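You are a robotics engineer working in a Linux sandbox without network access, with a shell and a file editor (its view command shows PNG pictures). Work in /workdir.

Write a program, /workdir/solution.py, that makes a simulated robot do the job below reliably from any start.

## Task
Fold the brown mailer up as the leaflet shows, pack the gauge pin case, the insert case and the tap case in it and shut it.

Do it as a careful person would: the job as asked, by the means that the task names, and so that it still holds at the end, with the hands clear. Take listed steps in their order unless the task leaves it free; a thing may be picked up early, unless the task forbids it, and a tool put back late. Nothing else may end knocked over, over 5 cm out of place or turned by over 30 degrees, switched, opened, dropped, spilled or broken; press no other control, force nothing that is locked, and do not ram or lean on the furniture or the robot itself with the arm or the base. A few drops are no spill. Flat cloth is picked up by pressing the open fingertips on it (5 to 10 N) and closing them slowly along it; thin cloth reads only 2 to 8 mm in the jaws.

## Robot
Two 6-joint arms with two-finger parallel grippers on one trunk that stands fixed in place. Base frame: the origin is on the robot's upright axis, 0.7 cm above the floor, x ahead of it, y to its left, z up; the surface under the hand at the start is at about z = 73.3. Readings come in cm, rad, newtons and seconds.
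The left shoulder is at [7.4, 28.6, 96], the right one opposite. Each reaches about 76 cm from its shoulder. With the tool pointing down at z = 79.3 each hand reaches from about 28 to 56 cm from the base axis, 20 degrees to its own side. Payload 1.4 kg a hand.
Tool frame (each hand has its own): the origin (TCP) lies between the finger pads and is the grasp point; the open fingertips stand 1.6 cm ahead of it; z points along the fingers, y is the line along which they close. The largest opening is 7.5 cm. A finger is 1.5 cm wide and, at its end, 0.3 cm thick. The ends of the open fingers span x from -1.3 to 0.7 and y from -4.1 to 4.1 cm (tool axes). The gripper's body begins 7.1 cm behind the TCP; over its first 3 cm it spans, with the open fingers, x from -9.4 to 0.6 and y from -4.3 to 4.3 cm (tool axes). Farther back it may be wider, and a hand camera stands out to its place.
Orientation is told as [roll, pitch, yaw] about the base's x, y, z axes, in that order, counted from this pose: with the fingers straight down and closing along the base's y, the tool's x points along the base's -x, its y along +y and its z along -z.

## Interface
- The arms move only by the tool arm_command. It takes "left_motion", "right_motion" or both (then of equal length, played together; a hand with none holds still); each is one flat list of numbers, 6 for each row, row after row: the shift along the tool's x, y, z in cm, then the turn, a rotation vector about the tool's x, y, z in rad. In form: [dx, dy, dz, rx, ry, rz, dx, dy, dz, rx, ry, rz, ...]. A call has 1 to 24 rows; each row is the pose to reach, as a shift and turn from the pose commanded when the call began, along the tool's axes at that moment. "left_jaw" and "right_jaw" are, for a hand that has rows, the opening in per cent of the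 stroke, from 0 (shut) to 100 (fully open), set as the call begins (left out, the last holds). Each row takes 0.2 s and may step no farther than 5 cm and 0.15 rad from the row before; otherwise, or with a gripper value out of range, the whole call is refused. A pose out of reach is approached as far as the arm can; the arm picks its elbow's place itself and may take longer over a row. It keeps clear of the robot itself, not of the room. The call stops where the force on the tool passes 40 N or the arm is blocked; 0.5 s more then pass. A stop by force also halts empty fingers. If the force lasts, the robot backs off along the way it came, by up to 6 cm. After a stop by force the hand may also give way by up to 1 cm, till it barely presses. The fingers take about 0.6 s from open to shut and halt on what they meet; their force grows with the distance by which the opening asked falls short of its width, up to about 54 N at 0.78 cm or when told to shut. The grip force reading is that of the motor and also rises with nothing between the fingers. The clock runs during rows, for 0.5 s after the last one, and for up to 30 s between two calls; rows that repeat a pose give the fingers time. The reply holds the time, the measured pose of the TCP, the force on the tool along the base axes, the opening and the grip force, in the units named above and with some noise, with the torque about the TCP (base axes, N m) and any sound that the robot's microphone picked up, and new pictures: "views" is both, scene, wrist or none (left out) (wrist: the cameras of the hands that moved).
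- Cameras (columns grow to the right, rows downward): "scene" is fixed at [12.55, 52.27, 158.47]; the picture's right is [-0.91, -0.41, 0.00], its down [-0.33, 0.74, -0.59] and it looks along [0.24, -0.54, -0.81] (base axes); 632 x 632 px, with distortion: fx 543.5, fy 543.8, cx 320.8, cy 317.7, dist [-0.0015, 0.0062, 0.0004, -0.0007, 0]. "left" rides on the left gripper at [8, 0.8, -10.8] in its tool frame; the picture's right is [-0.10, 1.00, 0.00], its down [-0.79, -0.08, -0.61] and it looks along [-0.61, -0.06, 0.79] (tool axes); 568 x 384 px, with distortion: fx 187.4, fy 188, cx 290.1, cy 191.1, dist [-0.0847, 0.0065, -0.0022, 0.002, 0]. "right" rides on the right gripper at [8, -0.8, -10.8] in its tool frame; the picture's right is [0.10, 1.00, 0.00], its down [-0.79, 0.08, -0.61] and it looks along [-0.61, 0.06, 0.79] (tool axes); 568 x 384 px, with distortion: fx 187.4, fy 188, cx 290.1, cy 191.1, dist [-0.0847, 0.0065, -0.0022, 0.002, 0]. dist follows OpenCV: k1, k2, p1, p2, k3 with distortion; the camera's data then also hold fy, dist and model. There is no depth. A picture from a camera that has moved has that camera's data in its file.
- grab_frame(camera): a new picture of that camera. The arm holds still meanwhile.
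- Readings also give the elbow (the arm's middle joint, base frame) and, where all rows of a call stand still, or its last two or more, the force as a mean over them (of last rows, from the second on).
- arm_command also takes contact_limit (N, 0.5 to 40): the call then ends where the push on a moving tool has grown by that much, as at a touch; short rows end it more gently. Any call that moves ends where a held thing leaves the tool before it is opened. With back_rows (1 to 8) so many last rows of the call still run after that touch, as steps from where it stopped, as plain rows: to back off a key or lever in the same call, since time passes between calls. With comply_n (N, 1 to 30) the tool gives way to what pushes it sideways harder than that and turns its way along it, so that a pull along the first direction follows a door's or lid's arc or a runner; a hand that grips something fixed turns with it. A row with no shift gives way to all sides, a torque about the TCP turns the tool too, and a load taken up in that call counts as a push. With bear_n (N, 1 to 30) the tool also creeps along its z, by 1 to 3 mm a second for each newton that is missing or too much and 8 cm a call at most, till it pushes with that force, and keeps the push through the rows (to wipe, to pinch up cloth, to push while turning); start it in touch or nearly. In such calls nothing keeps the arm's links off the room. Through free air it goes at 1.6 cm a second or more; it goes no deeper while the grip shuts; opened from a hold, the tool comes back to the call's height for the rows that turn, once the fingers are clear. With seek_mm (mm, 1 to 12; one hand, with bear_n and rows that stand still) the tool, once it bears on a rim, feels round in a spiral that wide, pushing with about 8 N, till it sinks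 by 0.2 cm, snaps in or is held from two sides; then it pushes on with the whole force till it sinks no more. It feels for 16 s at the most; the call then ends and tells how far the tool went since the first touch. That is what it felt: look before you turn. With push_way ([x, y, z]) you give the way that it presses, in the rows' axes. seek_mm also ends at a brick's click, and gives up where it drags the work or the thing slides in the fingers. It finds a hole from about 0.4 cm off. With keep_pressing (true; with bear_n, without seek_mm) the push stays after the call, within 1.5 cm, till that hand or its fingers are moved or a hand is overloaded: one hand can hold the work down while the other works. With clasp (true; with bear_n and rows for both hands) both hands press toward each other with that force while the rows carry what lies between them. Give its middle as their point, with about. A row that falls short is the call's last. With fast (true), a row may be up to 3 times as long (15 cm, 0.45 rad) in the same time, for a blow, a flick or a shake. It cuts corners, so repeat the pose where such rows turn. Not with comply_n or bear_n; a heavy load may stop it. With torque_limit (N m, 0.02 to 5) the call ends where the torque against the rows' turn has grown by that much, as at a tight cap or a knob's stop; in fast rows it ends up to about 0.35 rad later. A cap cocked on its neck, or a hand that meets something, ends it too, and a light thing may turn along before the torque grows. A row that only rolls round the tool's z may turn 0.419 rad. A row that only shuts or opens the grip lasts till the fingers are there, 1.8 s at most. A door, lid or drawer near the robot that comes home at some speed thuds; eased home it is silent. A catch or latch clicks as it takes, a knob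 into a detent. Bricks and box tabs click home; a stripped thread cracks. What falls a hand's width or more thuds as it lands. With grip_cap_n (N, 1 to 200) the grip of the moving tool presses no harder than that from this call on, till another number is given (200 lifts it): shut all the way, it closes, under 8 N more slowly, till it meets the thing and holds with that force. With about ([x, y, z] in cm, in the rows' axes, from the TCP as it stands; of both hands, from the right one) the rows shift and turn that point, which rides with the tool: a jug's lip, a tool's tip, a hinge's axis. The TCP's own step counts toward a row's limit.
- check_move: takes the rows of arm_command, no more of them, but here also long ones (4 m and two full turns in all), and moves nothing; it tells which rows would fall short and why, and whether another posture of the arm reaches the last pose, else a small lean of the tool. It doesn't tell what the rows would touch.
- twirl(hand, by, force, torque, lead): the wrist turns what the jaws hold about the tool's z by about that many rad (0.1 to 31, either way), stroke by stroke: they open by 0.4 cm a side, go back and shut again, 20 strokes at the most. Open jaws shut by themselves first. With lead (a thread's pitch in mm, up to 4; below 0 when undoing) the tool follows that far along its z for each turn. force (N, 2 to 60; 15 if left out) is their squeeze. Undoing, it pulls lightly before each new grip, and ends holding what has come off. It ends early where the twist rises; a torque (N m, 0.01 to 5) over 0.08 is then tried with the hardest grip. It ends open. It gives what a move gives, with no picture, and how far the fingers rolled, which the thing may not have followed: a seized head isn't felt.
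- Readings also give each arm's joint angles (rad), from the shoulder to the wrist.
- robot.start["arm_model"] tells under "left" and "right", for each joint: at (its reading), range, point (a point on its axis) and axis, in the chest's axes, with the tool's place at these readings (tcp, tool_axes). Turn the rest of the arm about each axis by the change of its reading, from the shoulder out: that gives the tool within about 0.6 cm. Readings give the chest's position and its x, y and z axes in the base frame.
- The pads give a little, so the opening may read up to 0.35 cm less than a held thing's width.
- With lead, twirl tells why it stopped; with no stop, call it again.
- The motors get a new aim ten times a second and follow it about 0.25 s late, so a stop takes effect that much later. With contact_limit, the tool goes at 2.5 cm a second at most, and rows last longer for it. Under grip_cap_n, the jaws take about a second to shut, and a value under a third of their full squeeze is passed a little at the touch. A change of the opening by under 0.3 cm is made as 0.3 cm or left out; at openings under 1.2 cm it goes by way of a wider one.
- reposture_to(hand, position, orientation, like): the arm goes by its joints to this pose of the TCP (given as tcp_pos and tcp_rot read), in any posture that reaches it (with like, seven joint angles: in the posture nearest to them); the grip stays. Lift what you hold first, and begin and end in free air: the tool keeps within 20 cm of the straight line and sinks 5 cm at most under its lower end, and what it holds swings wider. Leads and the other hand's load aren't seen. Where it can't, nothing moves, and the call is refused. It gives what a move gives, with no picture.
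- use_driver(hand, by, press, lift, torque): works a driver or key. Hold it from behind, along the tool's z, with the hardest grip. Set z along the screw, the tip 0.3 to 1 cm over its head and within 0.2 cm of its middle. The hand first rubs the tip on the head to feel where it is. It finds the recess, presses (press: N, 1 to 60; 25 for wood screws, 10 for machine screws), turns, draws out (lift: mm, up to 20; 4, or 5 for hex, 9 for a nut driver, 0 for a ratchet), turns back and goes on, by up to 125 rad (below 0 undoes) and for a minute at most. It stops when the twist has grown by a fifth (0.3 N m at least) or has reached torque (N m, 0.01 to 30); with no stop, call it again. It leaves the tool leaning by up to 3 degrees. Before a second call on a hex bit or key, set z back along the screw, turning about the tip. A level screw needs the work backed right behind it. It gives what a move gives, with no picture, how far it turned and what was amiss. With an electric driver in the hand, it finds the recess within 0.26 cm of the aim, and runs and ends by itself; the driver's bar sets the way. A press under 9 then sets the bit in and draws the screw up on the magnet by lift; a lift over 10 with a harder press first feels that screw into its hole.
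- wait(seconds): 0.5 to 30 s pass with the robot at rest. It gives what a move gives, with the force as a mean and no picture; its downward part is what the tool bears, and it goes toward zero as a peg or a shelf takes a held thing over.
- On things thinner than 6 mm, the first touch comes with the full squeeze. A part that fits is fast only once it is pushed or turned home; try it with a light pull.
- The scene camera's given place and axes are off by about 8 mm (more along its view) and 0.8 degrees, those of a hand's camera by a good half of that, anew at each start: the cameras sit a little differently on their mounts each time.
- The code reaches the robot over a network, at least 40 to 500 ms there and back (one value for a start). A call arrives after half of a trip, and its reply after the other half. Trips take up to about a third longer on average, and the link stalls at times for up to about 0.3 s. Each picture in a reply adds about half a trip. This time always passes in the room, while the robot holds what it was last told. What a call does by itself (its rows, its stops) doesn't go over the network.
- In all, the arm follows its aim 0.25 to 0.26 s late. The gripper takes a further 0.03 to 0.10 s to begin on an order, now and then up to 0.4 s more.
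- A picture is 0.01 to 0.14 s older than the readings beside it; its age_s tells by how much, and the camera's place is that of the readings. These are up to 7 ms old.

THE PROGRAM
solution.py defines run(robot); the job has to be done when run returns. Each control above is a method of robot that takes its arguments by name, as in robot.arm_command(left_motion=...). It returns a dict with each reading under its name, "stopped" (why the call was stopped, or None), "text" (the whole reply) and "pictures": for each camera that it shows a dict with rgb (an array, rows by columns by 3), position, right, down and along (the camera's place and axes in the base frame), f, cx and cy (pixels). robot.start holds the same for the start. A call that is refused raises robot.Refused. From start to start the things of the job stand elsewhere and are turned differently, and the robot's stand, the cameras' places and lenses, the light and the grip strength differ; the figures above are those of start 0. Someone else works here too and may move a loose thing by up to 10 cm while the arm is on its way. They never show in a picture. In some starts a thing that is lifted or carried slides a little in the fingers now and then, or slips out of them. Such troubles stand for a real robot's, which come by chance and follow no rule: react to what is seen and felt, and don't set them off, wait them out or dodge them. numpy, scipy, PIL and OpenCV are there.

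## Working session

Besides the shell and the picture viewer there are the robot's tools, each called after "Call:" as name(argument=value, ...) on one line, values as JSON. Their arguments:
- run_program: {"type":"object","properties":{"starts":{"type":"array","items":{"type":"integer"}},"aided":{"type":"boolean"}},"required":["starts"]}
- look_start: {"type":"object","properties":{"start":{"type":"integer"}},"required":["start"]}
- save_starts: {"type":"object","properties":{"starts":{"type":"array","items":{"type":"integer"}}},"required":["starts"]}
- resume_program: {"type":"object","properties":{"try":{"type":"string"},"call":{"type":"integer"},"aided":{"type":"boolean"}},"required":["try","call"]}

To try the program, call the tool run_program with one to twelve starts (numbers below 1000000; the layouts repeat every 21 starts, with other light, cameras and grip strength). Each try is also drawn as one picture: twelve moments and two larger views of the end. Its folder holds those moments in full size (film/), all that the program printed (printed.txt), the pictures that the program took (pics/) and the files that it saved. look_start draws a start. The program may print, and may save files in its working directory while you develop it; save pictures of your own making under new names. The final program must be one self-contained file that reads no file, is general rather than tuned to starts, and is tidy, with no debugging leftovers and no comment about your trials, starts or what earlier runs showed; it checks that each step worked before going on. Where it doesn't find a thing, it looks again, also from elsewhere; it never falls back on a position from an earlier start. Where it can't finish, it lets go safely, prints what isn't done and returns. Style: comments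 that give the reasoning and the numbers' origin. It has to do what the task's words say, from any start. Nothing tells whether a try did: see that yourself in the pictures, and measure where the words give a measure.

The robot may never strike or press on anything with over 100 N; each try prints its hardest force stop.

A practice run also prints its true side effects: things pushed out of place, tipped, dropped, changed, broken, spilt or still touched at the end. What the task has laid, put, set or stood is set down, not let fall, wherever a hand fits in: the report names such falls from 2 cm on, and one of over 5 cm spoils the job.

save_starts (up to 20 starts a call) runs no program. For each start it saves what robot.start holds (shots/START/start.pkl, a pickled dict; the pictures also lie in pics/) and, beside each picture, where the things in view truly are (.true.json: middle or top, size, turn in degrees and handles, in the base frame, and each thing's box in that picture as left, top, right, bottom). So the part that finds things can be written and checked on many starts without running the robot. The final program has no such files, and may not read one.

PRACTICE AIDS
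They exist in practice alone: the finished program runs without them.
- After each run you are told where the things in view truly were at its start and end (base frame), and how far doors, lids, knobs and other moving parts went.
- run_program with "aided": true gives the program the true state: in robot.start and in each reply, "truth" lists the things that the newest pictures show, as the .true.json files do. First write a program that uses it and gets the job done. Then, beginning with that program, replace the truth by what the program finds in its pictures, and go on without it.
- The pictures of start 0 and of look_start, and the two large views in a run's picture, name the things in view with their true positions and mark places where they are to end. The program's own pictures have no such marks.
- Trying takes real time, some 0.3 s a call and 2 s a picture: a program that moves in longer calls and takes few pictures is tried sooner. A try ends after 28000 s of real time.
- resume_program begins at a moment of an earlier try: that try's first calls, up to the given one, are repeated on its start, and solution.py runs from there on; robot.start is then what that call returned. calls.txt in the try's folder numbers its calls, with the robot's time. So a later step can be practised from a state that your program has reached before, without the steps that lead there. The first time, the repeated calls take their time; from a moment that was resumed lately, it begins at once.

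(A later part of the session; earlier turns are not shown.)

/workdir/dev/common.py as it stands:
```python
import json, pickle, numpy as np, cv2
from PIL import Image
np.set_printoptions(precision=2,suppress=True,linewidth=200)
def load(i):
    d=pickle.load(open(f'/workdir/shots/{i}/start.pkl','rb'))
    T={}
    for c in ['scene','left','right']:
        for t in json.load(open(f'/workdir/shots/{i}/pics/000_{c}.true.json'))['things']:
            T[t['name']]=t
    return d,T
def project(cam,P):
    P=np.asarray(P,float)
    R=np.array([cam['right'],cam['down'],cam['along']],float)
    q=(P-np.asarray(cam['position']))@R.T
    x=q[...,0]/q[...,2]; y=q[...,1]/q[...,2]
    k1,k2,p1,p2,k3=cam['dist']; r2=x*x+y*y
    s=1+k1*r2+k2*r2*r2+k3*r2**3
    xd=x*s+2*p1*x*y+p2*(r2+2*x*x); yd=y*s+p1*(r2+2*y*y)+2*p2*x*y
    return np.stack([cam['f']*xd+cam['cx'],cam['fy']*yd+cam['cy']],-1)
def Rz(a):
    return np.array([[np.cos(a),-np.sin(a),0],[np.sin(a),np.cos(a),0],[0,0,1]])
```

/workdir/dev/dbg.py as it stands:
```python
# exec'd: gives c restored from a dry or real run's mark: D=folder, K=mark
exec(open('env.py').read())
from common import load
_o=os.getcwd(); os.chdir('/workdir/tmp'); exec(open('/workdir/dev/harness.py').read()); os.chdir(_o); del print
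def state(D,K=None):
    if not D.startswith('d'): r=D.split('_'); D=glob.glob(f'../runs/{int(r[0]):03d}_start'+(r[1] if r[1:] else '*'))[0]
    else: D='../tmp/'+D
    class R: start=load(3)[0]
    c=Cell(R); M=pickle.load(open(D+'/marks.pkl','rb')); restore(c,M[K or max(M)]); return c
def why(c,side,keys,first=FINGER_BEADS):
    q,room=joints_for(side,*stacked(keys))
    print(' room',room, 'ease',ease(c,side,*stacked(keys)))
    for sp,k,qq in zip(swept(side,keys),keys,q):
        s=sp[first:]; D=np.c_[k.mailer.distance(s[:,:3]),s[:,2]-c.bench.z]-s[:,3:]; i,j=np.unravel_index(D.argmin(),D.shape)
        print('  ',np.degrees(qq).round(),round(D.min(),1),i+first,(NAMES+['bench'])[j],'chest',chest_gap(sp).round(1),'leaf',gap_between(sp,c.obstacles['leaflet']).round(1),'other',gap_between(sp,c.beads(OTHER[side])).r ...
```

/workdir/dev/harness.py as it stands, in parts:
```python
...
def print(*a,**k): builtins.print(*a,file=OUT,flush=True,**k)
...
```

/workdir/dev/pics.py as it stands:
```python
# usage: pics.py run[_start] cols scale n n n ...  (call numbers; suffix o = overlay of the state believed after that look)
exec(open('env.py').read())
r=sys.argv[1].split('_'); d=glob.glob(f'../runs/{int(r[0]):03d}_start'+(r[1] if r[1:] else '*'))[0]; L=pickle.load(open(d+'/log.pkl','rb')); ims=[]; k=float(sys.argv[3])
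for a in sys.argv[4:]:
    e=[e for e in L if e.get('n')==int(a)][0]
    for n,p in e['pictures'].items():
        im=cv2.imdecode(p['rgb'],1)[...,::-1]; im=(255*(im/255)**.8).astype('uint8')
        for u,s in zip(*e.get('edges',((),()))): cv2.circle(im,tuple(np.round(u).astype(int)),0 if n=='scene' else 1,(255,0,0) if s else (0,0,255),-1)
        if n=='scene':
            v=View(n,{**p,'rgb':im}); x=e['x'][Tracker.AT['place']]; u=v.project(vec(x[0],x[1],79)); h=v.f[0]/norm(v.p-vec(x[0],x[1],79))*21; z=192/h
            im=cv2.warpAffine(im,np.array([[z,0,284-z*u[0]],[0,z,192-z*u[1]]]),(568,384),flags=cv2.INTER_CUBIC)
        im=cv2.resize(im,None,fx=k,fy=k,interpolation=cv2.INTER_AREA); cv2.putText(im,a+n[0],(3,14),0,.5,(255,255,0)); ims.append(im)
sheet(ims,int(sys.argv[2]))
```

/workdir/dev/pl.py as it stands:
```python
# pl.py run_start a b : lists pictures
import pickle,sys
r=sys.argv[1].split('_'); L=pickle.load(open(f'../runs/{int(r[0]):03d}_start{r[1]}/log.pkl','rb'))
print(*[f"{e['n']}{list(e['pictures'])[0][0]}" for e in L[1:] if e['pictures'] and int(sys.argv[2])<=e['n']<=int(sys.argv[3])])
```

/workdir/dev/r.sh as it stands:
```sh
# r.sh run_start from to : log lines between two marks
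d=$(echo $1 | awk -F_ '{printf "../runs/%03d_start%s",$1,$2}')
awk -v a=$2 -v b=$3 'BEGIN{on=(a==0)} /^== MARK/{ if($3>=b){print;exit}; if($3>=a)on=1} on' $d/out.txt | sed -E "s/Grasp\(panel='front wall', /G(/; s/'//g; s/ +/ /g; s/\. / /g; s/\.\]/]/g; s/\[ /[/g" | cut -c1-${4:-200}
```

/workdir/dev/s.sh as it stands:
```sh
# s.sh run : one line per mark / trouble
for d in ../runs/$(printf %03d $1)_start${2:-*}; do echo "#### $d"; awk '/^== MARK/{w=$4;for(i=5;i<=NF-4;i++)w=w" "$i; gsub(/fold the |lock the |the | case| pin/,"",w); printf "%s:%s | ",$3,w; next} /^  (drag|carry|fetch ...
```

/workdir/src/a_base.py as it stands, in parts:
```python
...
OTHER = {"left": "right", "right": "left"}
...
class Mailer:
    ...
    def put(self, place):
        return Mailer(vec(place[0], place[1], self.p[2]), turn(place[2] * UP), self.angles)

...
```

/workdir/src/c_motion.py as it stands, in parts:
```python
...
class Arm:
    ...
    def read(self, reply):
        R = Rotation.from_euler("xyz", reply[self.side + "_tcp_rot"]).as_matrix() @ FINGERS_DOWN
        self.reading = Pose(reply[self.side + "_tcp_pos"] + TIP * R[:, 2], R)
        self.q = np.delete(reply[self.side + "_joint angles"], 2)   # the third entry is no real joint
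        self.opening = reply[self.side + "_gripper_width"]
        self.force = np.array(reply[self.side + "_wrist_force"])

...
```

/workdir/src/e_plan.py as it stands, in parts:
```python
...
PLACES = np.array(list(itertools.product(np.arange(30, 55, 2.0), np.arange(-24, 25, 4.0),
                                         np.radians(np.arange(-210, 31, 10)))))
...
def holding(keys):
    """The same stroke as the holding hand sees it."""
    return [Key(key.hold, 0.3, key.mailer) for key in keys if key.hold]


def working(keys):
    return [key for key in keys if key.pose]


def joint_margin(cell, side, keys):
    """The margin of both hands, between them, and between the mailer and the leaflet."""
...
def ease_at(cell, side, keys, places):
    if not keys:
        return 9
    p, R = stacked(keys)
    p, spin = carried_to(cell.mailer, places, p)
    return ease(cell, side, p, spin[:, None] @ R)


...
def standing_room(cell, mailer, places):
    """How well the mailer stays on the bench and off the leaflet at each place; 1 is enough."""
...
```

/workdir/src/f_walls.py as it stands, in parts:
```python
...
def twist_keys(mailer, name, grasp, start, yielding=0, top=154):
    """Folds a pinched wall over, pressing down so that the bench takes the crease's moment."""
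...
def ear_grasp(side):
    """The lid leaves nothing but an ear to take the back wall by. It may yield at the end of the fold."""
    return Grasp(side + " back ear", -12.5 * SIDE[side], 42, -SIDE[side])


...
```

```bash
cd /workdir/dev; sh s.sh 51
```

```text
#### ../runs/051_start1
21:find mailer | 48:pry front wall up | drag 106:front wall | carry 181:back wall | carry 255:left front ear | 302:left back ear | 341:right front ear | 382:right back ear | 
  !! 427 stopped in row 5 (left hand): the held thing left the tool; the commanded pose is now the measured one
453:left side wall | 
  !! 499 stopped in row 6 (left hand): the held thing left the tool; the commanded pose is now the measured one
  !! 512 None heard: click, click
523:left side wall | 
  !! 571 None heard: click, click
582:right side wall | 620:pack gauge | carry 667:pack insert | carry 722:pack tap | carry carry 793:left lid wing | carry 836:right lid wing | 877:tuck flap | carry 941:shut lid | 
   DONE942:end | 
#### ../runs/051_start2
21:find mailer | 47:pry front wall up | 72:front wall | 
   fold the back wall: the right hand has missed the tap case <raise_back_wall, arrange, carry, make_room, pick_up]
carry 178:back wall | carry 253:left front ear | 295:left front ear | 
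  !! 324 stopped in row 7 (left hand): the force on the tool passed its limit at 40 N (the readings are from after the stop); the commanded pose is no
   fold the left back ear: the left hand was stopped <fold_ear, hem, follow]
  !! 376 stopped in row 6 (left hand): the force on the tool passed its limit at 40 N (the readings are from after the stop); the commanded pose is no
   fold the left back ear: the left hand was stopped <fold_ear, hem, follow]
438:left back ear | 481:right front ear | 532:right back ear | 
  !! 574 None heard: click, click
585:left side wall | 
  !! 628 None heard: click, click
639:right side wall | 677:pack gauge | carry 726:pack insert | carry 776:pack tap | 799:left lid wing | carry 
   fold the right lid wing: the right hand has missed the card <fold_wing, wring, pinch]
865:right lid wing | 905:tuck flap | carry 968:shut lid | 
   DONE969:end | 
#### ../runs/051_start4
23:find mailer | drag 83:pry front wall up | 107:front wall | carry 202:back wall | carry 264:left front ear | 306:left back ear | 350:right front ear | carry 406:right back ear | 
  !! 441 stopped in row 4 (left hand): the held thing left the tool; the commanded pose is now the measured one
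  !! 458 None left hand out of reach, approached as far as the arm can: row 13 (row 13: the arm would meet the other arm; short by 0.4 cm and 0.035 ra
   lock the left side wall: the left hand was stopped <fold_side, work_jaws]
  !! 459 None left hand out of reach, approached as far as the arm can: row 1 (row 1: the arm would meet the other arm; short by 0.4 cm and 0.017 rad)
  !! 460 None left hand out of reach, approached as far as the arm can: row 1 (row 1: the arm would meet the other arm; short by 0.4 cm and 0.017 rad)
  !! 461 stopped in row 2 (left hand): the held thing left the tool; the commanded pose is now the measured one
  !! 475 stopped in row 9 (left hand): the held thing left the tool; the commanded pose is now the measured one
carry 
   lock the left side wall: the mailer is not where it was <fold_side, arrange, carry, approach]
carry 597:left side wall | 
  !! 604 None right hand out of reach, approached as far as the arm can: row 4 (row 4: joint 4 at its end (1 is at the shoulder); short by 0.6 cm and 
   lock the left side wall: the right hand was stopped on its way <clear_hands, stand_by, travel]
  !! 653 stopped in row 11 (left hand): the held thing left the tool; the commanded pose is now the measured one
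  !! 672 None heard: click, click
683:left side wall | carry 
  !! 766 None right hand out of reach, approached as far as the arm can: row 14 (row 14: the arm would meet the other arm; short by 0.5 cm and 0.07 ra
   lock the right side wall: the right hand was stopped <fold_side, work_jaws]
  !! 769 None right hand out of reach, approached as far as the arm can: row 2 (row 2: the arm would meet the other arm; short by 2.3 cm and 0.035 rad
carry 
  !! 853 None right hand out of reach, approached as far as the arm can: row 14 (row 14: the arm would meet the other arm; short by 0.5 cm and 0.087 r
   lock the right side wall: the right hand was stopped <fold_side, work_jaws]
  !! 854 None right hand out of reach, approached as far as the arm can: row 1 (row 1: the arm would meet the other arm; short by 0.5 cm and 0.035 rad
  !! 855 None right hand out of reach, approached as far as the arm can: row 1 (row 1: the arm would meet the other arm; short by 0.5 cm and 0.035 rad
  !! 856 None right hand out of reach, approached as far as the arm can: row 1 (row 1: the arm would meet the other arm; short by 1.1 cm and 0.07 rad)
carry 
  !! 932 None right hand out of reach, approached as far as the arm can: row 10 (row 10: the arm would meet the other arm; short by 0.5 cm and 0.035 r
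   lock the right side wall: the right hand was stopped <fold_side, work_jaws]
  !! 933 None right hand out of reach, approached as far as the arm can: row 1 (row 1: the arm would meet the other arm; short by 0.5 cm and 0.017 rad
  !! 934 None right hand out of reach, approached as far as the arm can: row 1 (row 1: the arm would meet the other arm; short by 0.5 cm and 0.017 rad
carry 
  !! 1016 None right hand out of reach, approached as far as the arm can: row 11 (row 11: the arm would meet the other arm; short by 0.4 cm and 0.035 
   lock the right side wall: the right hand was stopped <fold_side, work_jaws]
  !! 1017 None right hand out of reach, approached as far as the arm can: row 1 (row 1: the arm would meet the other arm; short by 0.3 cm and 0.035 ra
  !! 1018 None right hand out of reach, approached as far as the arm can: row 1 (row 1: the arm would meet the other arm; short by 0.4 cm and 0.017 ra
  !! 1019 None right hand out of reach, approached as far as the arm can: row 1 (row 1: the arm would meet the other arm; short by 1.1 cm and 0.052 ra
carry 
  !! 1101 None right hand out of reach, approached as far as the arm can: row 13 (row 13: the arm would meet the other arm; short by 0.3 cm and 0.035 
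   lock the right side wall: the right hand was stopped <fold_side, work_jaws]
  !! 1102 None right hand out of reach, approached as far as the arm can: row 1 (row 1: the arm would meet the other arm; short by 0.3 cm and 0.017 ra
  !! 1103 None right hand out of reach, approached as far as the arm can: row 1 (row 1: the arm would meet the other arm; short by 0.3 cm and 0.017 ra
  !! 1104 None right hand out of reach, approached as far as the arm can: row 2 (row 2: the arm would meet the other arm; short by 2.3 cm and 0.0 rad)
carry 
  !! 1188 None right hand out of reach, approached as far as the arm can: row 14 (row 14: the arm would meet the other arm; short by 0.4 cm and 0.052 
   lock the right side wall: the right hand was stopped <fold_side, work_jaws]
  !! 1189 None right hand out of reach, approached as far as the arm can: row 1 (row 1: the arm would meet the other arm; short by 0.3 cm and 0.017 ra
  !! 1190 None right hand out of reach, approached as far as the arm can: row 1 (row 1: the arm would meet the other arm; short by 0.3 cm and 0.017 ra
  !! 1191 None right hand out of reach, approached as far as the arm can: row 1 (row 1: the arm would meet the other arm; short by 1.2 cm and 0.035 ra
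carry 
  !! 1260 None right hand out of reach, approached as far as the arm can: row 11 (row 11: the arm would meet the other arm; short by 0.4 cm and 0.035 
   lock the right side wall: the right hand was stopped <fold_side, work_jaws]
carry 
  !! 1338 None right hand out of reach, approached as far as the arm can: row 12 (row 12: the arm would meet the other arm; short by 0.5 cm and 0.052 
   lock the right side wall: the right hand was stopped <fold_side, work_jaws]
   GAVE UP lock the right side wall
  !! 1339 None right hand out of reach, approached as far as the arm can: row 1 (row 1: the arm would meet the other arm; short by 0.4 cm and 0.035 ra
  !! 1340 None right hand out of reach, approached as far as the arm can: row 1 (row 1: the arm would meet the other arm; short by 0.5 cm and 0.035 ra
  !! 1341 None right hand out of reach, approached as far as the arm can: row 1 (row 1: the arm would meet the other arm; short by 1.4 cm and 0.052 ra
1350:end | 
#### ../runs/051_start7
21:find mailer | drag 60:pry front wall up | 81:front wall | carry 153:back wall | carry 210:left front ear | carry 268:left back ear | 306:right front ear | carry 378:right back ear | 
  !! 416 stopped in row 4 (left hand): the held thing left the tool; the commanded pose is now the measured one
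444:left side wall | 
  !! 492 stopped in row 8 (left hand): the held thing left the tool; the commanded pose is now the measured one
522:left side wall | 
  !! 574 stopped in row 3 (left hand): the held thing left the tool; the commanded pose is now the measured one
  !! 585 None left hand out of reach, approached as far as the arm can: row 13 (row 13: the arm would meet the other arm; short by 0.9 cm and 0.087 ra
   lock the left side wall: the left hand was stopped <fold_side, work_jaws]
  !! 586 None left hand out of reach, approached as far as the arm can: row 1 (row 1: the arm would meet the other arm; short by 0.4 cm and 0.07 rad)
  !! 587 None left hand out of reach, approached as far as the arm can: row 1 (row 1: the arm would meet the other arm; short by 0.5 cm and 0.07 rad)
  !! 600 stopped in row 4 (left hand): the held thing left the tool; the commanded pose is now the measured one
   lock the left side wall: the mailer is not where it was <fold_side, take_hold, approach]
   lock the left side wall: the left hand has missed the insert case <fold_side, arrange, carry, make_room, pick_up]
carry 
  !! 643 stopped in row 3 (left hand): the force on the tool passed its limit at 56 N (the readings are from after the stop); the commanded pose is no
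   lock the left side wall: the left hand was stopped on its way <fold_side, arrange, carry, approach, travel]
carry 
  !! 656 stopped in row 3 (left hand): the force on the tool passed its limit at 42 N (the readings are from after the stop); the commanded pose is no
   lock the left side wall: the mailer is not where it was <fold_side, arrange, carry, approach]
  !! 669 stopped in row 2 (left hand): the force on the tool passed its limit at 46 N (the readings are from after the stop); the commanded pose is no
  !! 676 stopped in row 5 (left hand): the force on the tool passed its limit at 42 N (the readings are from after the stop); the commanded pose is no
   lock the right side wall: the left hand was stopped <fold_side, arrange, carry, make_room, pick_up, follow]
carry 
   lock the right side wall: the mailer is not where it was <fold_side, arrange, carry, approach]
carry 
   lock the right side wall: the left hand has missed the card <fold_side, arrange, carry, pinch]
fetch 
   pack the gauge pin case: the gauge pin case is out of reach <pack, picks_for_packing, fetch]
fetch 
   pack the gauge pin case: the gauge pin case is out of reach <pack, picks_for_packing, fetch]
fetch 
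   pack the gauge pin case: the gauge pin case is out of reach <pack, picks_for_packing, fetch]
fetch 
   pack the gauge pin case: the gauge pin case is out of reach <pack, picks_for_packing, fetch]
fetch 
   pack the gauge pin case: the gauge pin case is out of reach <pack, picks_for_packing, fetch]
fetch 
   pack the gauge pin case: the gauge pin case is out of reach <pack, picks_for_packing, fetch]
fetch 
   pack the gauge pin case: the gauge pin case is out of reach <pack, picks_for_packing, fetch]
fetch 
   pack the gauge pin case: the gauge pin case is out of reach <pack, picks_for_packing, fetch]
   GAVE UP pack the gauge pin case777:end | 
#### ../runs/051_start9
21:find mailer | 45:pry front wall up | drag drag 115:front wall | carry 189:back wall | carry 251:left front ear | 312:left back ear | 352:right front ear | 391:right back ear | 
  !! 430 stopped in row 4 (left hand): the held thing left the tool; the commanded pose is now the measured one
  !! 433 stopped in row 5 (left hand): the held thing left the tool; the commanded pose is now the measured one
  !! 434 stopped in row 1 (left hand): the held thing left the tool; the commanded pose is now the measured one
  !! 449 None left hand out of reach, approached as far as the arm can: row 14 (row 14: the arm would meet the other arm; short by 0.5 cm and 0.052 ra
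   lock the left side wall: the left hand was stopped <fold_side, work_jaws]
  !! 457 None left hand out of reach, approached as far as the arm can: row 4 (row 4: the arm would meet the robot's body; short by 1.6 cm and 0.052 r
   lock the left side wall: the left hand was stopped on its way <clear_hands, stand_by, travel]
  !! 458 None left hand out of reach, approached as far as the arm can: row 1 (row 1: the arm would meet the robot's body; short by 1.1 cm and 0.035 r
  !! 459 None left hand out of reach, approached as far as the arm can: row 1 (row 1: the arm would meet the robot's body; short by 1.1 cm and 0.035 r
  !! 460 stopped in row 5 (left hand): the held thing left the tool; the commanded pose is now the measured one left hand out of reach, approached as 
carry 
   lock the left side wall: the mailer is not where it was <fold_side, arrange, carry, approach]
carry 
  !! 542 stopped in row 11 (left hand): the held thing left the tool; the commanded pose is now the measured one
572:left side wall | 
  !! 645 stopped in row 10 (left hand): the held thing left the tool; the commanded pose is now the measured one
653:left side wall | 
  !! 707 stopped in row 4 (left hand): the held thing left the tool; the commanded pose is now the measured one
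  !! 712 stopped in row 4 (left hand): the held thing left the tool; the commanded pose is now the measured one
  !! 727 None heard: click, click
738:left side wall | carry 
  !! 804 stopped in row 4 (right hand): the held thing left the tool; the commanded pose is now the measured one
  !! 809 None heard: click, click
820:right side wall | 856:pack gauge | carry 
  !! 888 stopped in row 1 (left hand): the held thing left the tool; the commanded pose is now the measured one
   pack the insert case: the left hand was stopped on its way <pack, approach, travel]
924:pack insert | carry 980:pack tap | 1005:left lid wing | carry 1049:right lid wing | 1093:tuck flap | 1136:shut lid | 
   DONE1137:end | 
```

```bash
cd /workdir/dev; cat sides.py; python3 sides.py 51 | grep -v start4 | cut -c1-260; sh r.sh 51_1 382 523 190 | sed -E 's/>> ([0-9]+ [a-z0-9. ]+).* (FW=[^ ]+ BW=[^ ]+).* (LFE.*)/>> \1 \2 \3/; s/=[-0-9]+\//=/g' | cut -c1-130
```

```text
import re,sys,glob
for r in sys.argv[1:]:
  for d in sorted(glob.glob(f'../runs/{int(r):03d}_*')):
    L=open(d+'/out.txt').read().split('\n')
    tv=lambda l,k:(re.search(r' '+k+r'=\S+/(\S+)',l) or [0,'-'])[1]
    for i,l in enumerate(L):
        if l.startswith('  side'):
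            S=l.split()[1][0].upper(); p=[x for x in L[:i] if x.startswith('  >>')][-1]; o=f"{d[8:]} {p.split()[1]} {S} FW{tv(p,'FW')} BW{tv(p,'BW')} E{tv(p,S+'FE')},{tv(p,S+'BE')}:"
            for x in L[i+1:]:
                if x.startswith(('==','TROUBLE')): break
                if 'click' in x: o+=' CLICK'
                if x.startswith('  >>') and len(o)<150: o+=f" {tv(x,S+'WT')}/{tv(x,S+'IW')}"
            print(o.replace('?',''))
051_start1 382 L FW90 BW80 E90,88: 5/4 65/76 62/91 57/113 60/120 52/108 54/117 65/114 52/107 55/116 72/108 55/104 38/71 38/71
051_start1 464 L FW89 BW82 E90,88: 39/79 49/96 54/106 58/116 74/106 57/105 60/113 CLICK 82/99 79/100 79/100 79/100
051_start1 523 R FW91 BW88 E93,89: 7/6 99/31 99/49 85/80 CLICK 88/92 89/91 89/91 89/91
051_start2 532 L FW90 BW86 E90,87: 6/4 99/40 99/54 82/84 CLICK 86/95 86/93 86/93 86/93
051_start2 585 R FW90 BW88 E88,89: 7/6 99/32 99/50 82/83 CLICK 86/95 87/93 87/93 87/93
051_start7 378 L FW90 BW78 E89,88: 7/5 56/82 49/101 49/114 57/122 44/111 47/121 59/120 46/110 52/116 61/118 48/108 32/72 32/72
051_start7 456 L FW90 BW81 E89,88: 35/81 28/91 38/114 43/125 63/116 48/114 52/118 64/116 50/113 53/119 65/115 52/114 36/74 36/74
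051_start7 536 L FW91 BW86 E89,88: 32/89 -6/128 31/124 46/126 60/120 44/116 47/124
051_start7 605 L FW86 BW82 E89,85:
051_start9 391 L FW90 BW79 E94,90: 6/4 59/79 53/97 43/121 58/122 48/111 50/121 62/117 49/111 52/120
051_start9 509 L FW90 BW75 E90,86: 35/76 31/79 -4/115 13/100 32/111 17/78 20/80 17/71 17/71 17/71 16/71 16/71 16/71 16/71
051_start9 586 L FW89 BW82 E94,82: 10/67 13/57 15/51 10/43 13/49 11/43 10/43 13/50 11/46 11/46 13/49 10/46 5/31 10/54
051_start9 666 L FW88 BW81 E86,88: 27/90 36/112 40/123 48/124 64/116 50/113 51/120 76/104 57/104 62/108 CLICK 82/98 80/99 80/99 80/99
051_start9 761 R FW89 BW88 E91,92: 10/8 99/33 99/52 86/79 CLICK 86/94 87/92 87/92 87/92
== MARK 382 fold the right back ear t 643.3 cpu 43
 side left {side: left, lean: 25, held: G(along=5.0, slant=45, camera=1)}
 421 l at [-9.1 -1.3 9 ] err [-0.6 -0.3 -0.3] [-0 1 1] F [-5 -6 -0] T [10 -3 -7] w 0.0
 >> 422 grip 41.3  FW=90 BW=77 LFE=90 LBE=90 LOW=90 LWT=5 LIW=4 LLW=-6
 423 l at [-7.8 -1.5 2.7] err [-0 -0.5 -0.5] [-1 -0 0] F [-1 -0 5] T [-7 -1 -8] w 4.45
 >> 424 grip 0.6  FW=90 BW=78 LFE=90 LBE=89 LOW=88 LWT=65 LIW=76 LLW=-6
 425 l at [-8.3 -1.4 2.5] err [0.2 -0.4 -0.3] [-1 -1 -0] F [3 3 1] T [0 -0 13] w 2.96
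 >> 426 grip 1.0  FW=90 BW=78 LFE=90 LBE=90 LOW=89 LWT=62 LIW=91 LLW=-6?
 !! 427 stopped in row 5 (left hand): the held thing left the tool; the commanded pose is now the measured one
 428 l at [-9.3 -1.2 2.8] err [-0 -0.2 -0.5] [-1 -0 1] F [3 5 -4] T [3 -10 10] w 1.52
 >> 429 grip 4.2  FW=90 BW=78 LFE=90 LBE=89 LOW=90 LWT=57 LIW=113 LLW=-6
 430 l at [-9.3 -1.4 2.5] err [0.1 -0.4 -0.7] [-2 -3 1] F [-5 -3 9] T [-46 -206 14] w 1.22
 >> 431 grip 53.8  FW=90 BW=78? LFE=90 LBE=90 LOW=90 LWT=60 LIW=120 LLW=-6
 432 l at [-9.5 -1.7 2.9] err [-0 -0.7 -0.4] [-2 -0 1] F [3 4 0] T [-5 5 -3] w 2.43
 >> 433 grip 0.8  FW=89 BW=81 LFE=90 LBE=89 LOW=89 LWT=52 LIW=108 LLW=-6
 434 l at [-9.5 -1.6 2.9] err [-0.3 -0.6 -0.4] [-1 0 1] F [-0 0 -1] T [-6 8 -1] w 1.44
 >> 435 grip 0.8  FW=90 BW=81 LFE=90 LBE=90 LOW=90 LWT=54 LIW=117 LLW=-6
 436 l at [-9.5 -1.5 2.4] err [0 -0.5 -0.8] [-2 -4 1] F [-5 -2 12] T [-55 -234 23] w 1.44
 >> 437 grip 50.8  FW=91 BW=81? LFE=90 LBE=90 LOW=90 LWT=65 LIW=114 LLW=-6
 438 l at [-9.5 -1.7 3 ] err [-0 -0.7 -0.3] [-2 -1 1] F [3 6 -0] T [-4 7 6] w 2.43
 >> 439 grip 0.8  FW=90 BW=81 LFE=90 LBE=89 LOW=89 LWT=52 LIW=107 LLW=-6
 440 l at [-9.5 -1.7 3 ] err [-0.2 -0.7 -0.3] [-1 -0 1] F [-0 2 -2] T [-5 10 -2] w 1.44
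 >> 441 grip 1.2  FW=90 BW=81 LFE=90 LBE=90 LOW=90 LWT=55 LIW=116 LLW=-6
 442 l at [-9.6 -1.4 2.5] err [-0.1 -0.4 -0.7] [-2 -3 1] F [-6 -2 17] T [-44 -271 0] w 1.71
 >> 443 grip 53.7  FW=91 BW=81 LFE=90 LBE=90 LOW=90 LWT=72 LIW=108 LLW=-6
 444 l at [-9.6 -1.6 3 ] err [-0.1 -0.6 -0.3] [-1 -0 1] F [3 4 0] T [-10 9 1] w 2.43
 >> 445 grip 0.9  FW=90 BW=82 LFE=90 LBE=89 LOW=89 LWT=55 LIW=104 LLW=-6
 446 l at [-9.5 -1.2 8.3] err [-0.1 -0.2 -0.2] [-0 -1 1] F [1 -1 -4] T [8 -2 -0] w 3.08
 >> 447 grip 0.1  FW=89 BW=82 LFE=90 LBE=88 LOW=52 LWT=38 LIW=71 LLW=-6
 >> 453 0.91  FW=89 BW=82? LFE=90 LBE=88 LOW=52 LWT=38 LIW=71 LLW=-6
== MARK 453 lock the left side wall t 736.5 cpu 46
 >> 464 recovered 0.58  FW=89 BW=82? LFE=90 LBE=88 LOW=52 LWT=38 LIW=71 LLW=-6
 side left {side: left, lean: 25, held: G(along=5.0, slant=45, camera=1)}
 497 l at [-8.2 -0.9 4.4] err [-0.6 0.1 -0.5] [0 2 0] F [-2 -4 4] T [1 -12 4] w 5.47
 >> 498 grip 0.2  FW=88 BW=84 LFE=90 LBE=103 LOW=84 LWT=39 LIW=79 LLW=-6
 !! 499 stopped in row 6 (left hand): the held thing left the tool; the commanded pose is now the measured one
 500 l at [-8.5 -1.5 2.2] err [-0.7 -0.5 -1 ] [-1 2 0] F [-4 -4 3] T [1 -8 -5] w 4.48
 >> 501 grip 0.3  FW=88 BW=86 LFE=89 LBE=89 LOW=86 LWT=49 LIW=96 LLW=-6
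 502 l at [-9.1 -1.5 2 ] err [-0.6 -0.5 -0.8] [-1 1 0] F [3 4 -2] T [-1 1 12] w 2.85
 >> 503 grip 0.6  FW=88 BW=86 LFE=89 LBE=89 LOW=89 LWT=54 LIW=106 LLW=-6?
 504 l at [-10 -1.3 2.6] err [-0.7 -0.3 -0.7] [-1 1 0] F [3 5 -3] T [-6 3 7] w 1.44
 >> 505 grip 0.8  FW=89 BW=86 LFE=90 LBE=90 LOW=90 LWT=58 LIW=116 LLW=-6
 506 l at [-9.7 -1.4 2.3] err [-0.2 -0.4 -0.9] [-1 -1 1] F [-6 -4 10] T [-3 -221 10] w 1.33
 >> 507 grip 44.6  FW=90 BW=86? LFE=90 LBE=90 LOW=90 LWT=74 LIW=106 LLW=-6
 508 l at [-9.8 -1.3 2.9] err [-0.4 -0.3 -0.4] [-1 1 0] F [4 4 0] T [-7 7 -6] w 2.43
 >> 509 grip 0.7  FW=89 BW=86 LFE=89 LBE=89 LOW=89 LWT=57 LIW=105 LLW=-6
 510 l at [-9.9 -1.4 2.9] err [-0.6 -0.4 -0.4] [-1 1 0] F [-1 3 -2] T [-8 -2 -7] w 1.48
 >> 511 grip 1.2  FW=90 BW=86 LFE=90 LBE=90 LOW=90 LWT=60 LIW=113 LLW=-6
 !! 512 None heard: click, click
 512 l at [-9.6 -1.2 2.3] err [-0.2 -0.2 -0.9] [-2 -3 1] F [-6 -2 14] T [-46 -276 11] w 1.48
 >> 513 grip 52.9  FW=91 BW=86 LFE=90 LBE=90 LOW=90 LWT=82 LIW=99 LLW=-6
 514 l at [-9.8 -0.9 3.2] err [-0.4 0.1 -0.1] [0 1 1] F [3 5 -2] T [-3 9 -2] w 2.39
 >> 515 grip 0.1  FW=91 BW=88 LFE=90 LBE=90 LOW=90 LWT=79 LIW=100 LLW=-6
 516 l at [-9.8 -1.3 8 ] err [-0.4 -0.3 -0.5] [-0 1 0] F [0 0 -4] T [10 7 -6] w 3.0
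 >> 517 grip 0.0  FW=91 BW=88 LFE=90 LBE=90 LOW=90 LWT=79 LIW=100 LLW=-6
 >> 523 0.90  FW=91 BW=88? LFE=90 LBE=90 LOW=90 LWT=79 LIW=100 LLW=-6
== MARK 523 lock the left side wall t 816.0 cpu 49
```

View /workdir/runs/051_start1/film.png

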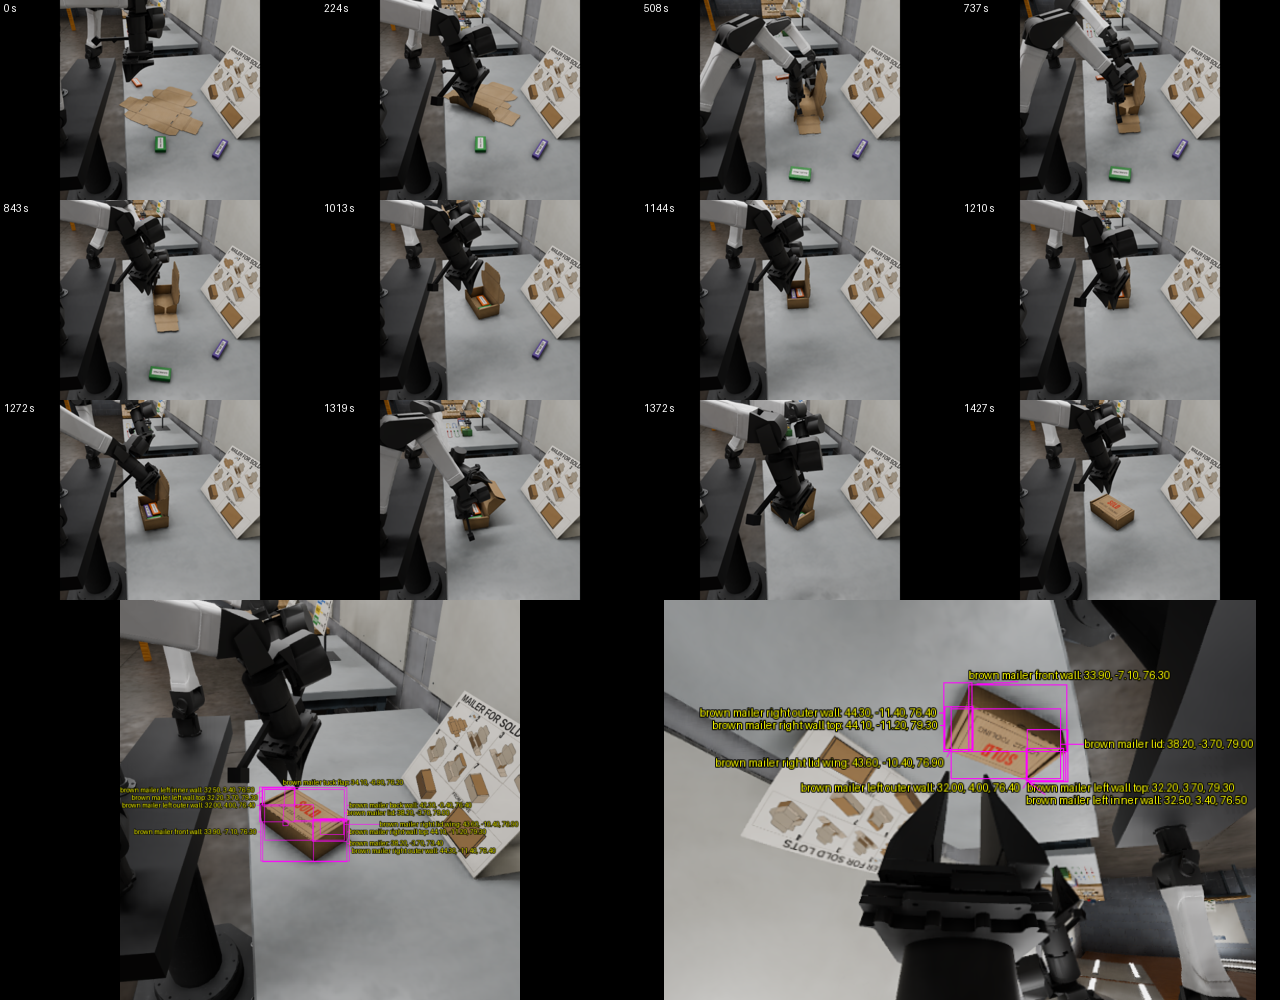

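```bash
cd /workdir/dev; python3 ears.py 51; for s in 1 2 4 7 9; do awk '/^  back/{on=1} /MARK.*back wall/{on=0} on' ../runs/051_start$s/out.txt | grep 'back \|top\|>> [0-9]* 0\.' | sed -E "s/ +/ /g; s/\. / /g; s/\.\]/]/g; s/\[ /[/g; s/'//g; s/>> ([0-9]+) ([a-z0-9.]+) .*(FW=.*)/>> \1 \2 \3/; s/=[-0-9]+\//=/g; s/Grasp.panel=front wall,//" | cut -c1-130; done
```

```text
051_start1 LFE cam1, h60 err [ 0. 0.1 -0. ] F [-1. 1. 2.] 150 13/90 FW91/91 BW80/81 @255
051_start1 LBE cam1, h60 err [0.2 0.1 0.1] F [-1. 6. -3.] 147 81/88 FW90/90 BW76/76 @302
051_start1 RFE cam1, h60 err [-0.1 0.1 0. ] F [ 2. -3. 3.] 155 90/93 FW90/90 BW76/76 @341
051_start1 RBE cam1, h60 err [ 0.2 -0.1 0. ] F [ 1. -7. 2.] 149 85/89 FW90/90 BW77/80 @382
051_start2 LFE cam1, h60 err [-0. -0.1 -0.1] F [-1. 5. -4.] -8 -15/-16 FW91/91 BW87/86 @253
051_start2 LFE cam1, h60 err [ 0. 0. -0.1] F [-2. 3. -4.] 151 89/90 FW91/91 BW86/86 @295
051_start2 LBE cam1, h60 @['car
051_start2 LBE cam1, h60 @['car
051_start2 LBE cam1, h45 err [-0. 0.1 0. ] F [-3. -7. 4.] 146 84/87 FW86/86 BW84/88 @438
051_start2 RFE cam-1, h60 err [ 0.1 0.2 -0. ] F [ 4. -2. 2.] 147 59/88 FW91/91 BW84/83 @481
051_start2 RBE cam1, h60 err [0.2 0.2 0.1] F [5. 1. 5.] 148 87/89 FW90/90 BW87/86 @532
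051_start4 LFE cam1, h60 err [-0. 0. -0.1] F [-0. 4. -4.] 154 88/92 FW91/91 BW84/84 @264
051_start4 LBE cam1, h60 err [-0. 0.1 0.2] F [-0. -6. 3.] 149 88/89 FW91/91 BW79/78 @306
051_start4 RFE cam1, h60 err [-0. 0.1 0.1] F [1. 1. 3.] 152 84/91 FW89/90 BW78/78 @350
051_start4 RBE cam1, h60 err [-0. 0. -0.1] F [ 1. -5. 2.] 152 83/91 FW91/91 BW74/80 @406
051_start7 LFE cam1, h60 err [-0.1 0.2 -0.1] F [-3. 5. -4.] 149 84/89 FW89/90 BW83/84 @210
051_start7 LBE cam1, h60 err [-0.1 -0.1 -0. ] F [-0. -6. 3.] 149 88/88 FW91/91 BW76/77 @268
051_start7 RFE cam-1, h60 err [-0. 0.2 -0.1] F [-2. 4. -3.] 150 96/90 FW90/89 BW76/77 @306
051_start7 RBE cam1, h60 err [ 0.1 -0.2 0. ] F [ 1. -8. 4.] 153 91/92 FW90/90 BW74/78 @378
051_start9 LFE cam1, h60 err [0. 0.1 0. ] F [ 0. 3. -2.] 157 86/94 FW86/87 BW85/81 @251
051_start9 LBE cam1, h60 err [-0.1 0.2 -0. ] F [-2. -5. 4.] 151 92/90 FW90/90 BW76/76 @312
051_start9 RFE cam1, h60 err [ 0.1 0.2 -0. ] F [-1. 1. -3.] 155 93/93 FW89/89 BW74/76 @352
051_start9 RBE cam1, h60 err [ 0. 0.1 -0.1] F [-0. -5. 3.] 154 92/92 FW90/90 BW74/79 @391
 back left {shift: 7, side: left, yielding: 30, tilt: 35, held:  along=5.5, slant=110, camera=-1)}
 173 l top at [-10.8 2.5 -3.5] err [1.3 -0.1 0.5] [-2 -3 2] F [-2 8 7] T [-67 -17 21] w 0.23
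 >> 174 top FW=84 BW=148 RFE=-8? RBE=-28 LFE=-12 LBE=-27 LLW=-17
 >> 181 0.84 FW=84 BW=88 RFE=-8? RBE=-13 LFE=-12 LBE=-10 LLW=-4
 back right {shift: 7, side: right, yielding: 45, tilt: 25, held:  along=-5.5, slant=110, camera=1)}
 170 r top at [10.7 2 -3.2] err [-0.9 -1.1 0.5] [-3 1 -0] F [0 4 5] T [-42 4 -40] w 0.22
 >> 171 top FW=84 BW=151 RFE=-16 RBE=-43 RLW=-36 LFE=-11?
 >> 178 0.85 FW=84 BW=89 RFE=-16 RBE=-18 RLW=-14 LFE=-11? LBE=-22?
 back right {shift: 7, side: right, yielding: 45, tilt: 25, held:  along=-5.5, slant=110, camera=1)}
 194 r top at [10.8 2.9 -3.5] err [-0.8 -0.3 0.2] [-2 1 -2] F [0 5 4] T [-35 13 -40] w 0.23
 >> 195 top FW=83 BW=150 RFE=-16 RBE=-41 RLW=-33 LFE=-11? LBE=-38
 >> 202 0.84 FW=83 BW=87 RFE=-16 RBE=-17 RLW=-12 LFE=-15 LBE=-20
 back right {shift: 7, side: right, yielding: 45, tilt: 25, held:  along=-3, slant=80, camera=1)}
 145 r top at [10.3 2.5 -2.8] err [-1.3 -0.7 1 ] [-3 2 -2] F [1 7 4] T [-47 9 -34] w 0.22
 >> 146 top FW=82 BW=151 RFE=-15 RBE=-40 RLW=-30 LFE=-5?
 >> 153 0.90 FW=82 BW=88 RFE=-15 RBE=-16 RLW=-11 LFE=-5? LBE=-20?
 back right {shift: 7, side: right, yielding: 30, tilt: 25, held:  along=-3, slant=80, camera=1)}
 181 r top at [11.4 2.1 -3.3] err [-0.7 -0.4 0.7] [-3 1 -2] F [1 10 5] T [-66 17 -30] w 0.24
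 >> 182 top FW=82 BW=148 RFE=-16 RBE=-26 RLW=-17 LFE=-14? LBE=-28
 >> 189 0.83 FW=82 BW=88 RFE=-16 RBE=-9 RLW=-5 LFE=-14? LBE=-28?
```

```bash
cd /workdir/dev; cat > t.py <<'EOF'
exec(open('dbg.py').read())
c=state('51_2',72); c.failures=0
print(c.mailer.place*[1,1,57.3], c.obstacles['leaflet'][:,0].min()-3)
def scan(options):
    mailer=c.mailer; t=time.time()
    room = np.minimum(standing_room(c, mailer, PLACES) + 1, 3); some=np.where(room>1.2)[0]
    for way in options:
        keys=way.make(mailer)
        e=np.minimum(ease_at(c, way.side, working(keys), PLACES[some]),ease_at(c, OTHER[way.side], holding(keys), PLACES[some]))
        ks=some[e>1.2]; m=np.array([joint_margin(c,way.side,way.make(mailer.put(PLACES[k]))) for k in ks[::3]])
        if len(ks): print(way.side,{k:(tuple(v[1:]) if isinstance(v,tuple) else v) for k,v in way.make.keywords.items() if k!='side'},len(ks),3*(m>1.3).sum(),m.max().round(1),(PLACES[ks[3*m.argmax()]]*[1,1,57.3]).round())
m=c.mailer.put([42,4,np.radians(-135)])
for top,y in ((154,30),(154,45),(166,30),(166,45),(166,60),(166,75)):
    print(top,y); why(c,'right',twist_keys(m,'back wall',ear_grasp('right'),60,y,top)[-4:-2])
EOF
python3 t.py
```

```text
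[ 33.97   5.49 147.2 ] 73.0
154 30
 room [0.49 0.57] ease -0.0017713179600198359
   [ 53.  26. 147. -37. 114. -44.] 1.0 41 right lid wing chest 3.2 leaf 37.0 other 8.4
   [ 59.  32. 142. -34. 126. -53.] 1.0 45 right lid wing chest 1.0 leaf 37.3 other 8.7
154 45
 room [0.57 0.7 ] ease 2.9467331731662263
   [ 49.  22. 142. -23. 106. -52.] 0.9 45 right lid wing chest 5.8 leaf 36.5 other 7.5
   [ 56.  28. 135. -13. 118. -60.] 1.1 45 right lid wing chest 3.9 leaf 36.7 other 7.3
166 30
 room [0.52 0.62] ease -3.261397853191514
   [ 58.  32. 145. -41. 124. -47.] 1.0 41 right lid wing chest 0.9 leaf 37.3 other 8.8
   [ 64.  41. 139. -39. 138. -57.] 0.6 40 right front ear chest -2.3 leaf 37.7 other 10.4
166 45
 room [0.59 0.74] ease 0.12881782560800747
   [ 55.  27. 141. -25. 117. -54.] 0.9 45 right lid wing chest 3.2 leaf 36.9 other 7.7
   [ 62.  35. 133. -15. 131. -61.] 1.1 44 right front ear chest 1.1 leaf 37.2 other 7.5
166 60
 room [0.69 0.91] ease 2.7726789764798205
   [ 53.  25. 135. -10. 111. -61.] 1.1 45 right lid wing chest 5.8 leaf 36.4 other 6.6
   [ 60.  35. 122.   7. 125. -66.] 1.4 44 right front ear chest 3.8 leaf 36.6 other 4.5
166 75
 room [0.84 0.81] ease 5.701243179653848
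   [ 51.  25. 127.   5. 106. -68.] 1.5 45 right lid wing chest 8.5 leaf 35.9 other 5.4
   [ 58.  39. 109.  27. 120. -71.] 2.0 45 right front ear chest 6.7 leaf 36.0 other 1.5
```

```bash
cd /workdir/dev; cat st.py; python3 st.py 51_2 320 325 left; python3 st.py 51_2 373 376 left;  sh r.sh 51_2 295 330 220 | grep -v '!!' | head -4; python3 pl.py 51_2 310 335; python3 pl.py 51_2 225 253
```

```text
# st.py run from to hand : readings in the mailer's believed frame
exec(open('logs.py').read())
L=pickle.load(open(rundir(sys.argv[1])+'/log.pkl','rb')); h=sys.argv[4]; t=Tracker.__new__(Tracker); t.bench=Bench()
t.x=[e for e in L if 'x' in e][0]['x']; t.refresh()
for e in L[1:]:
    if 'x' in e: t.x=e['x']; t.refresh()
    if int(sys.argv[2])<=e['n']<=int(sys.argv[3]):
        if 'x' in e: print(e['n'],*e['pictures'],end='; '); continue
        M=t.mailer; c=chain(h,rq(e,h)+t.offset(h)); print(e['n'],e['time_s'],((c.p-M.p)@M.R).round(1),(c.R[:,2]@M.R).round(2),'F',(e[h+'_wrist_force']@M.R).round(),'T',(e[h+'_torque']@M.R*100).round(),e[h+'_gripper_width'],rq(e,h))
320 562.0 [-15.5  11.5   3.6] [ 0.65 -0.   -0.76] F [ 1. -9.  2.] T [ 6. 10. -6.] 5.33 [-0.08  1.27  0.85  1.12  0.89  1.34]
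321 563.1 [-15.9  11.6   3.4] [ 0.65  0.   -0.76] F [ 1. -0.  1.] T [-1. -9. -0.] 5.33 [-0.08  1.27  0.85  1.12  0.9   1.35]
322 564.2 [-16.   11.6   3.4] [ 0.64  0.   -0.76] F [-0.  4. -1.] T [ 3. -6. -4.] 5.33 [-0.09  1.27  0.85  1.12  0.9   1.35]
323 565.2 [-16.   11.4   3.3] [ 0.64 -0.   -0.76] F [ 1. -0. -1.] T [ 6. -5.  0.] 5.33 [-0.09  1.27  0.86  1.12  0.9   1.35]
324 567.1 [-13.9  10.7   0.8] [ 0.65 -0.01 -0.76] F [ 1. -5.  1.] T [ 9.  8. -1.] 5.33 [-0.04  1.27  0.96  0.99  0.9   1.39]
325 568.0 [-13.8  10.8   0.7] [ 0.65 -0.01 -0.76] F [-1. -6.  3.] T [ 4. 24. -1.] 5.33 [-0.04  1.27  0.96  0.99  0.9   1.39]
373 633.8 [-16.1  10.8   3.4] [ 0.65 -0.   -0.76] F [  3. -10.   1.] T [-2. 13.  2.] 5.33 [-0.09  1.29  0.8   1.17  0.9   1.31]
374 634.9 [-16.1  10.8   3.3] [ 0.64 -0.   -0.76] F [  4. -11.   2.] T [-6. -5.  4.] 5.33 [-0.09  1.29  0.8   1.17  0.9   1.31]
375 635.9 [-16.2  11.    3.3] [ 0.64  0.   -0.77] F [  3. -12.   2.] T [-3. -6.  1.] 5.33 [-0.09  1.3   0.79  1.17  0.91  1.32]
376 637.7 [-14.5  10.8   0.6] [ 0.64 -0.   -0.77] F [-0. -1.  1.] T [18. 43.  9.] 5.33 [-0.06  1.32  0.86  1.06  0.9   1.36]
== MARK 295 fold the left front ear t 528.1 cpu 51
 ear left {wall: back, side: left, camera: 1, roll: 0, held: G(along=5.0, slant=60, camera=1)}
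fold the left back ear: the left hand was stopped
TROUBLE 13 [carry_out, fold_ear, hem, follow]
311l 312r 313s 317l 318r 319s
225s 231l 232r 233s 237l 238r 239s 246l 251l 252r 253s
```

```bash
cd /workdir/dev; sh r.sh 51_2 178 253 200 | tail -7; python3 pics.py 51_2 3 0.7 237 239 246
```

```text
 >> 218 carried 0.75 [44.1 4.3 74.4] -91 | 43.9 4.0 74.2 -91.0 0 FW=85/84 BW=88/87 RFE=-25/-16 RBE=-17/-18 RLW=0/-14 LFE=2/-16 LBE=-22/-22?
 ear left {wall: front, side: left, camera: 1, roll: 0, held: G(along=5.0, slant=60, camera=1)}
 243 l over at [-6.9 -5.1 3 ] err [-0 -0.1 -0.1] [-0 -0 -0] F [-1 5 -4] T [2 11 -6] w 5.26
 245 l squeezed at [-6.8 -4.8 3.2] err [0 -0.3 0.1] [-1 -0 0] F [1 -5 3] T [7 11 -3] w 2.27
 >> 246 squeezed [43.8 4.8 74.4] -91 | 43.5 4.3 74.2 -92.0 0 FW=91/91 BW=88/86 RFE=-23/-16 RBE=-17/-18 RLW=0/-14? LFE=1/-8 LBE=-22/-22
 >> 253 0.82 [43.7 4.9 74.5] -91 | 43.6 4.4 74.2 -92.0 0 FW=91/91 BW=87/86? RFE=-23/-16 RBE=-17/-18 RLW=0/-14 LFE=-15/-16 LBE=-22/-22
== MARK 253 fold the left front ear t 457.3 cpu 49
```

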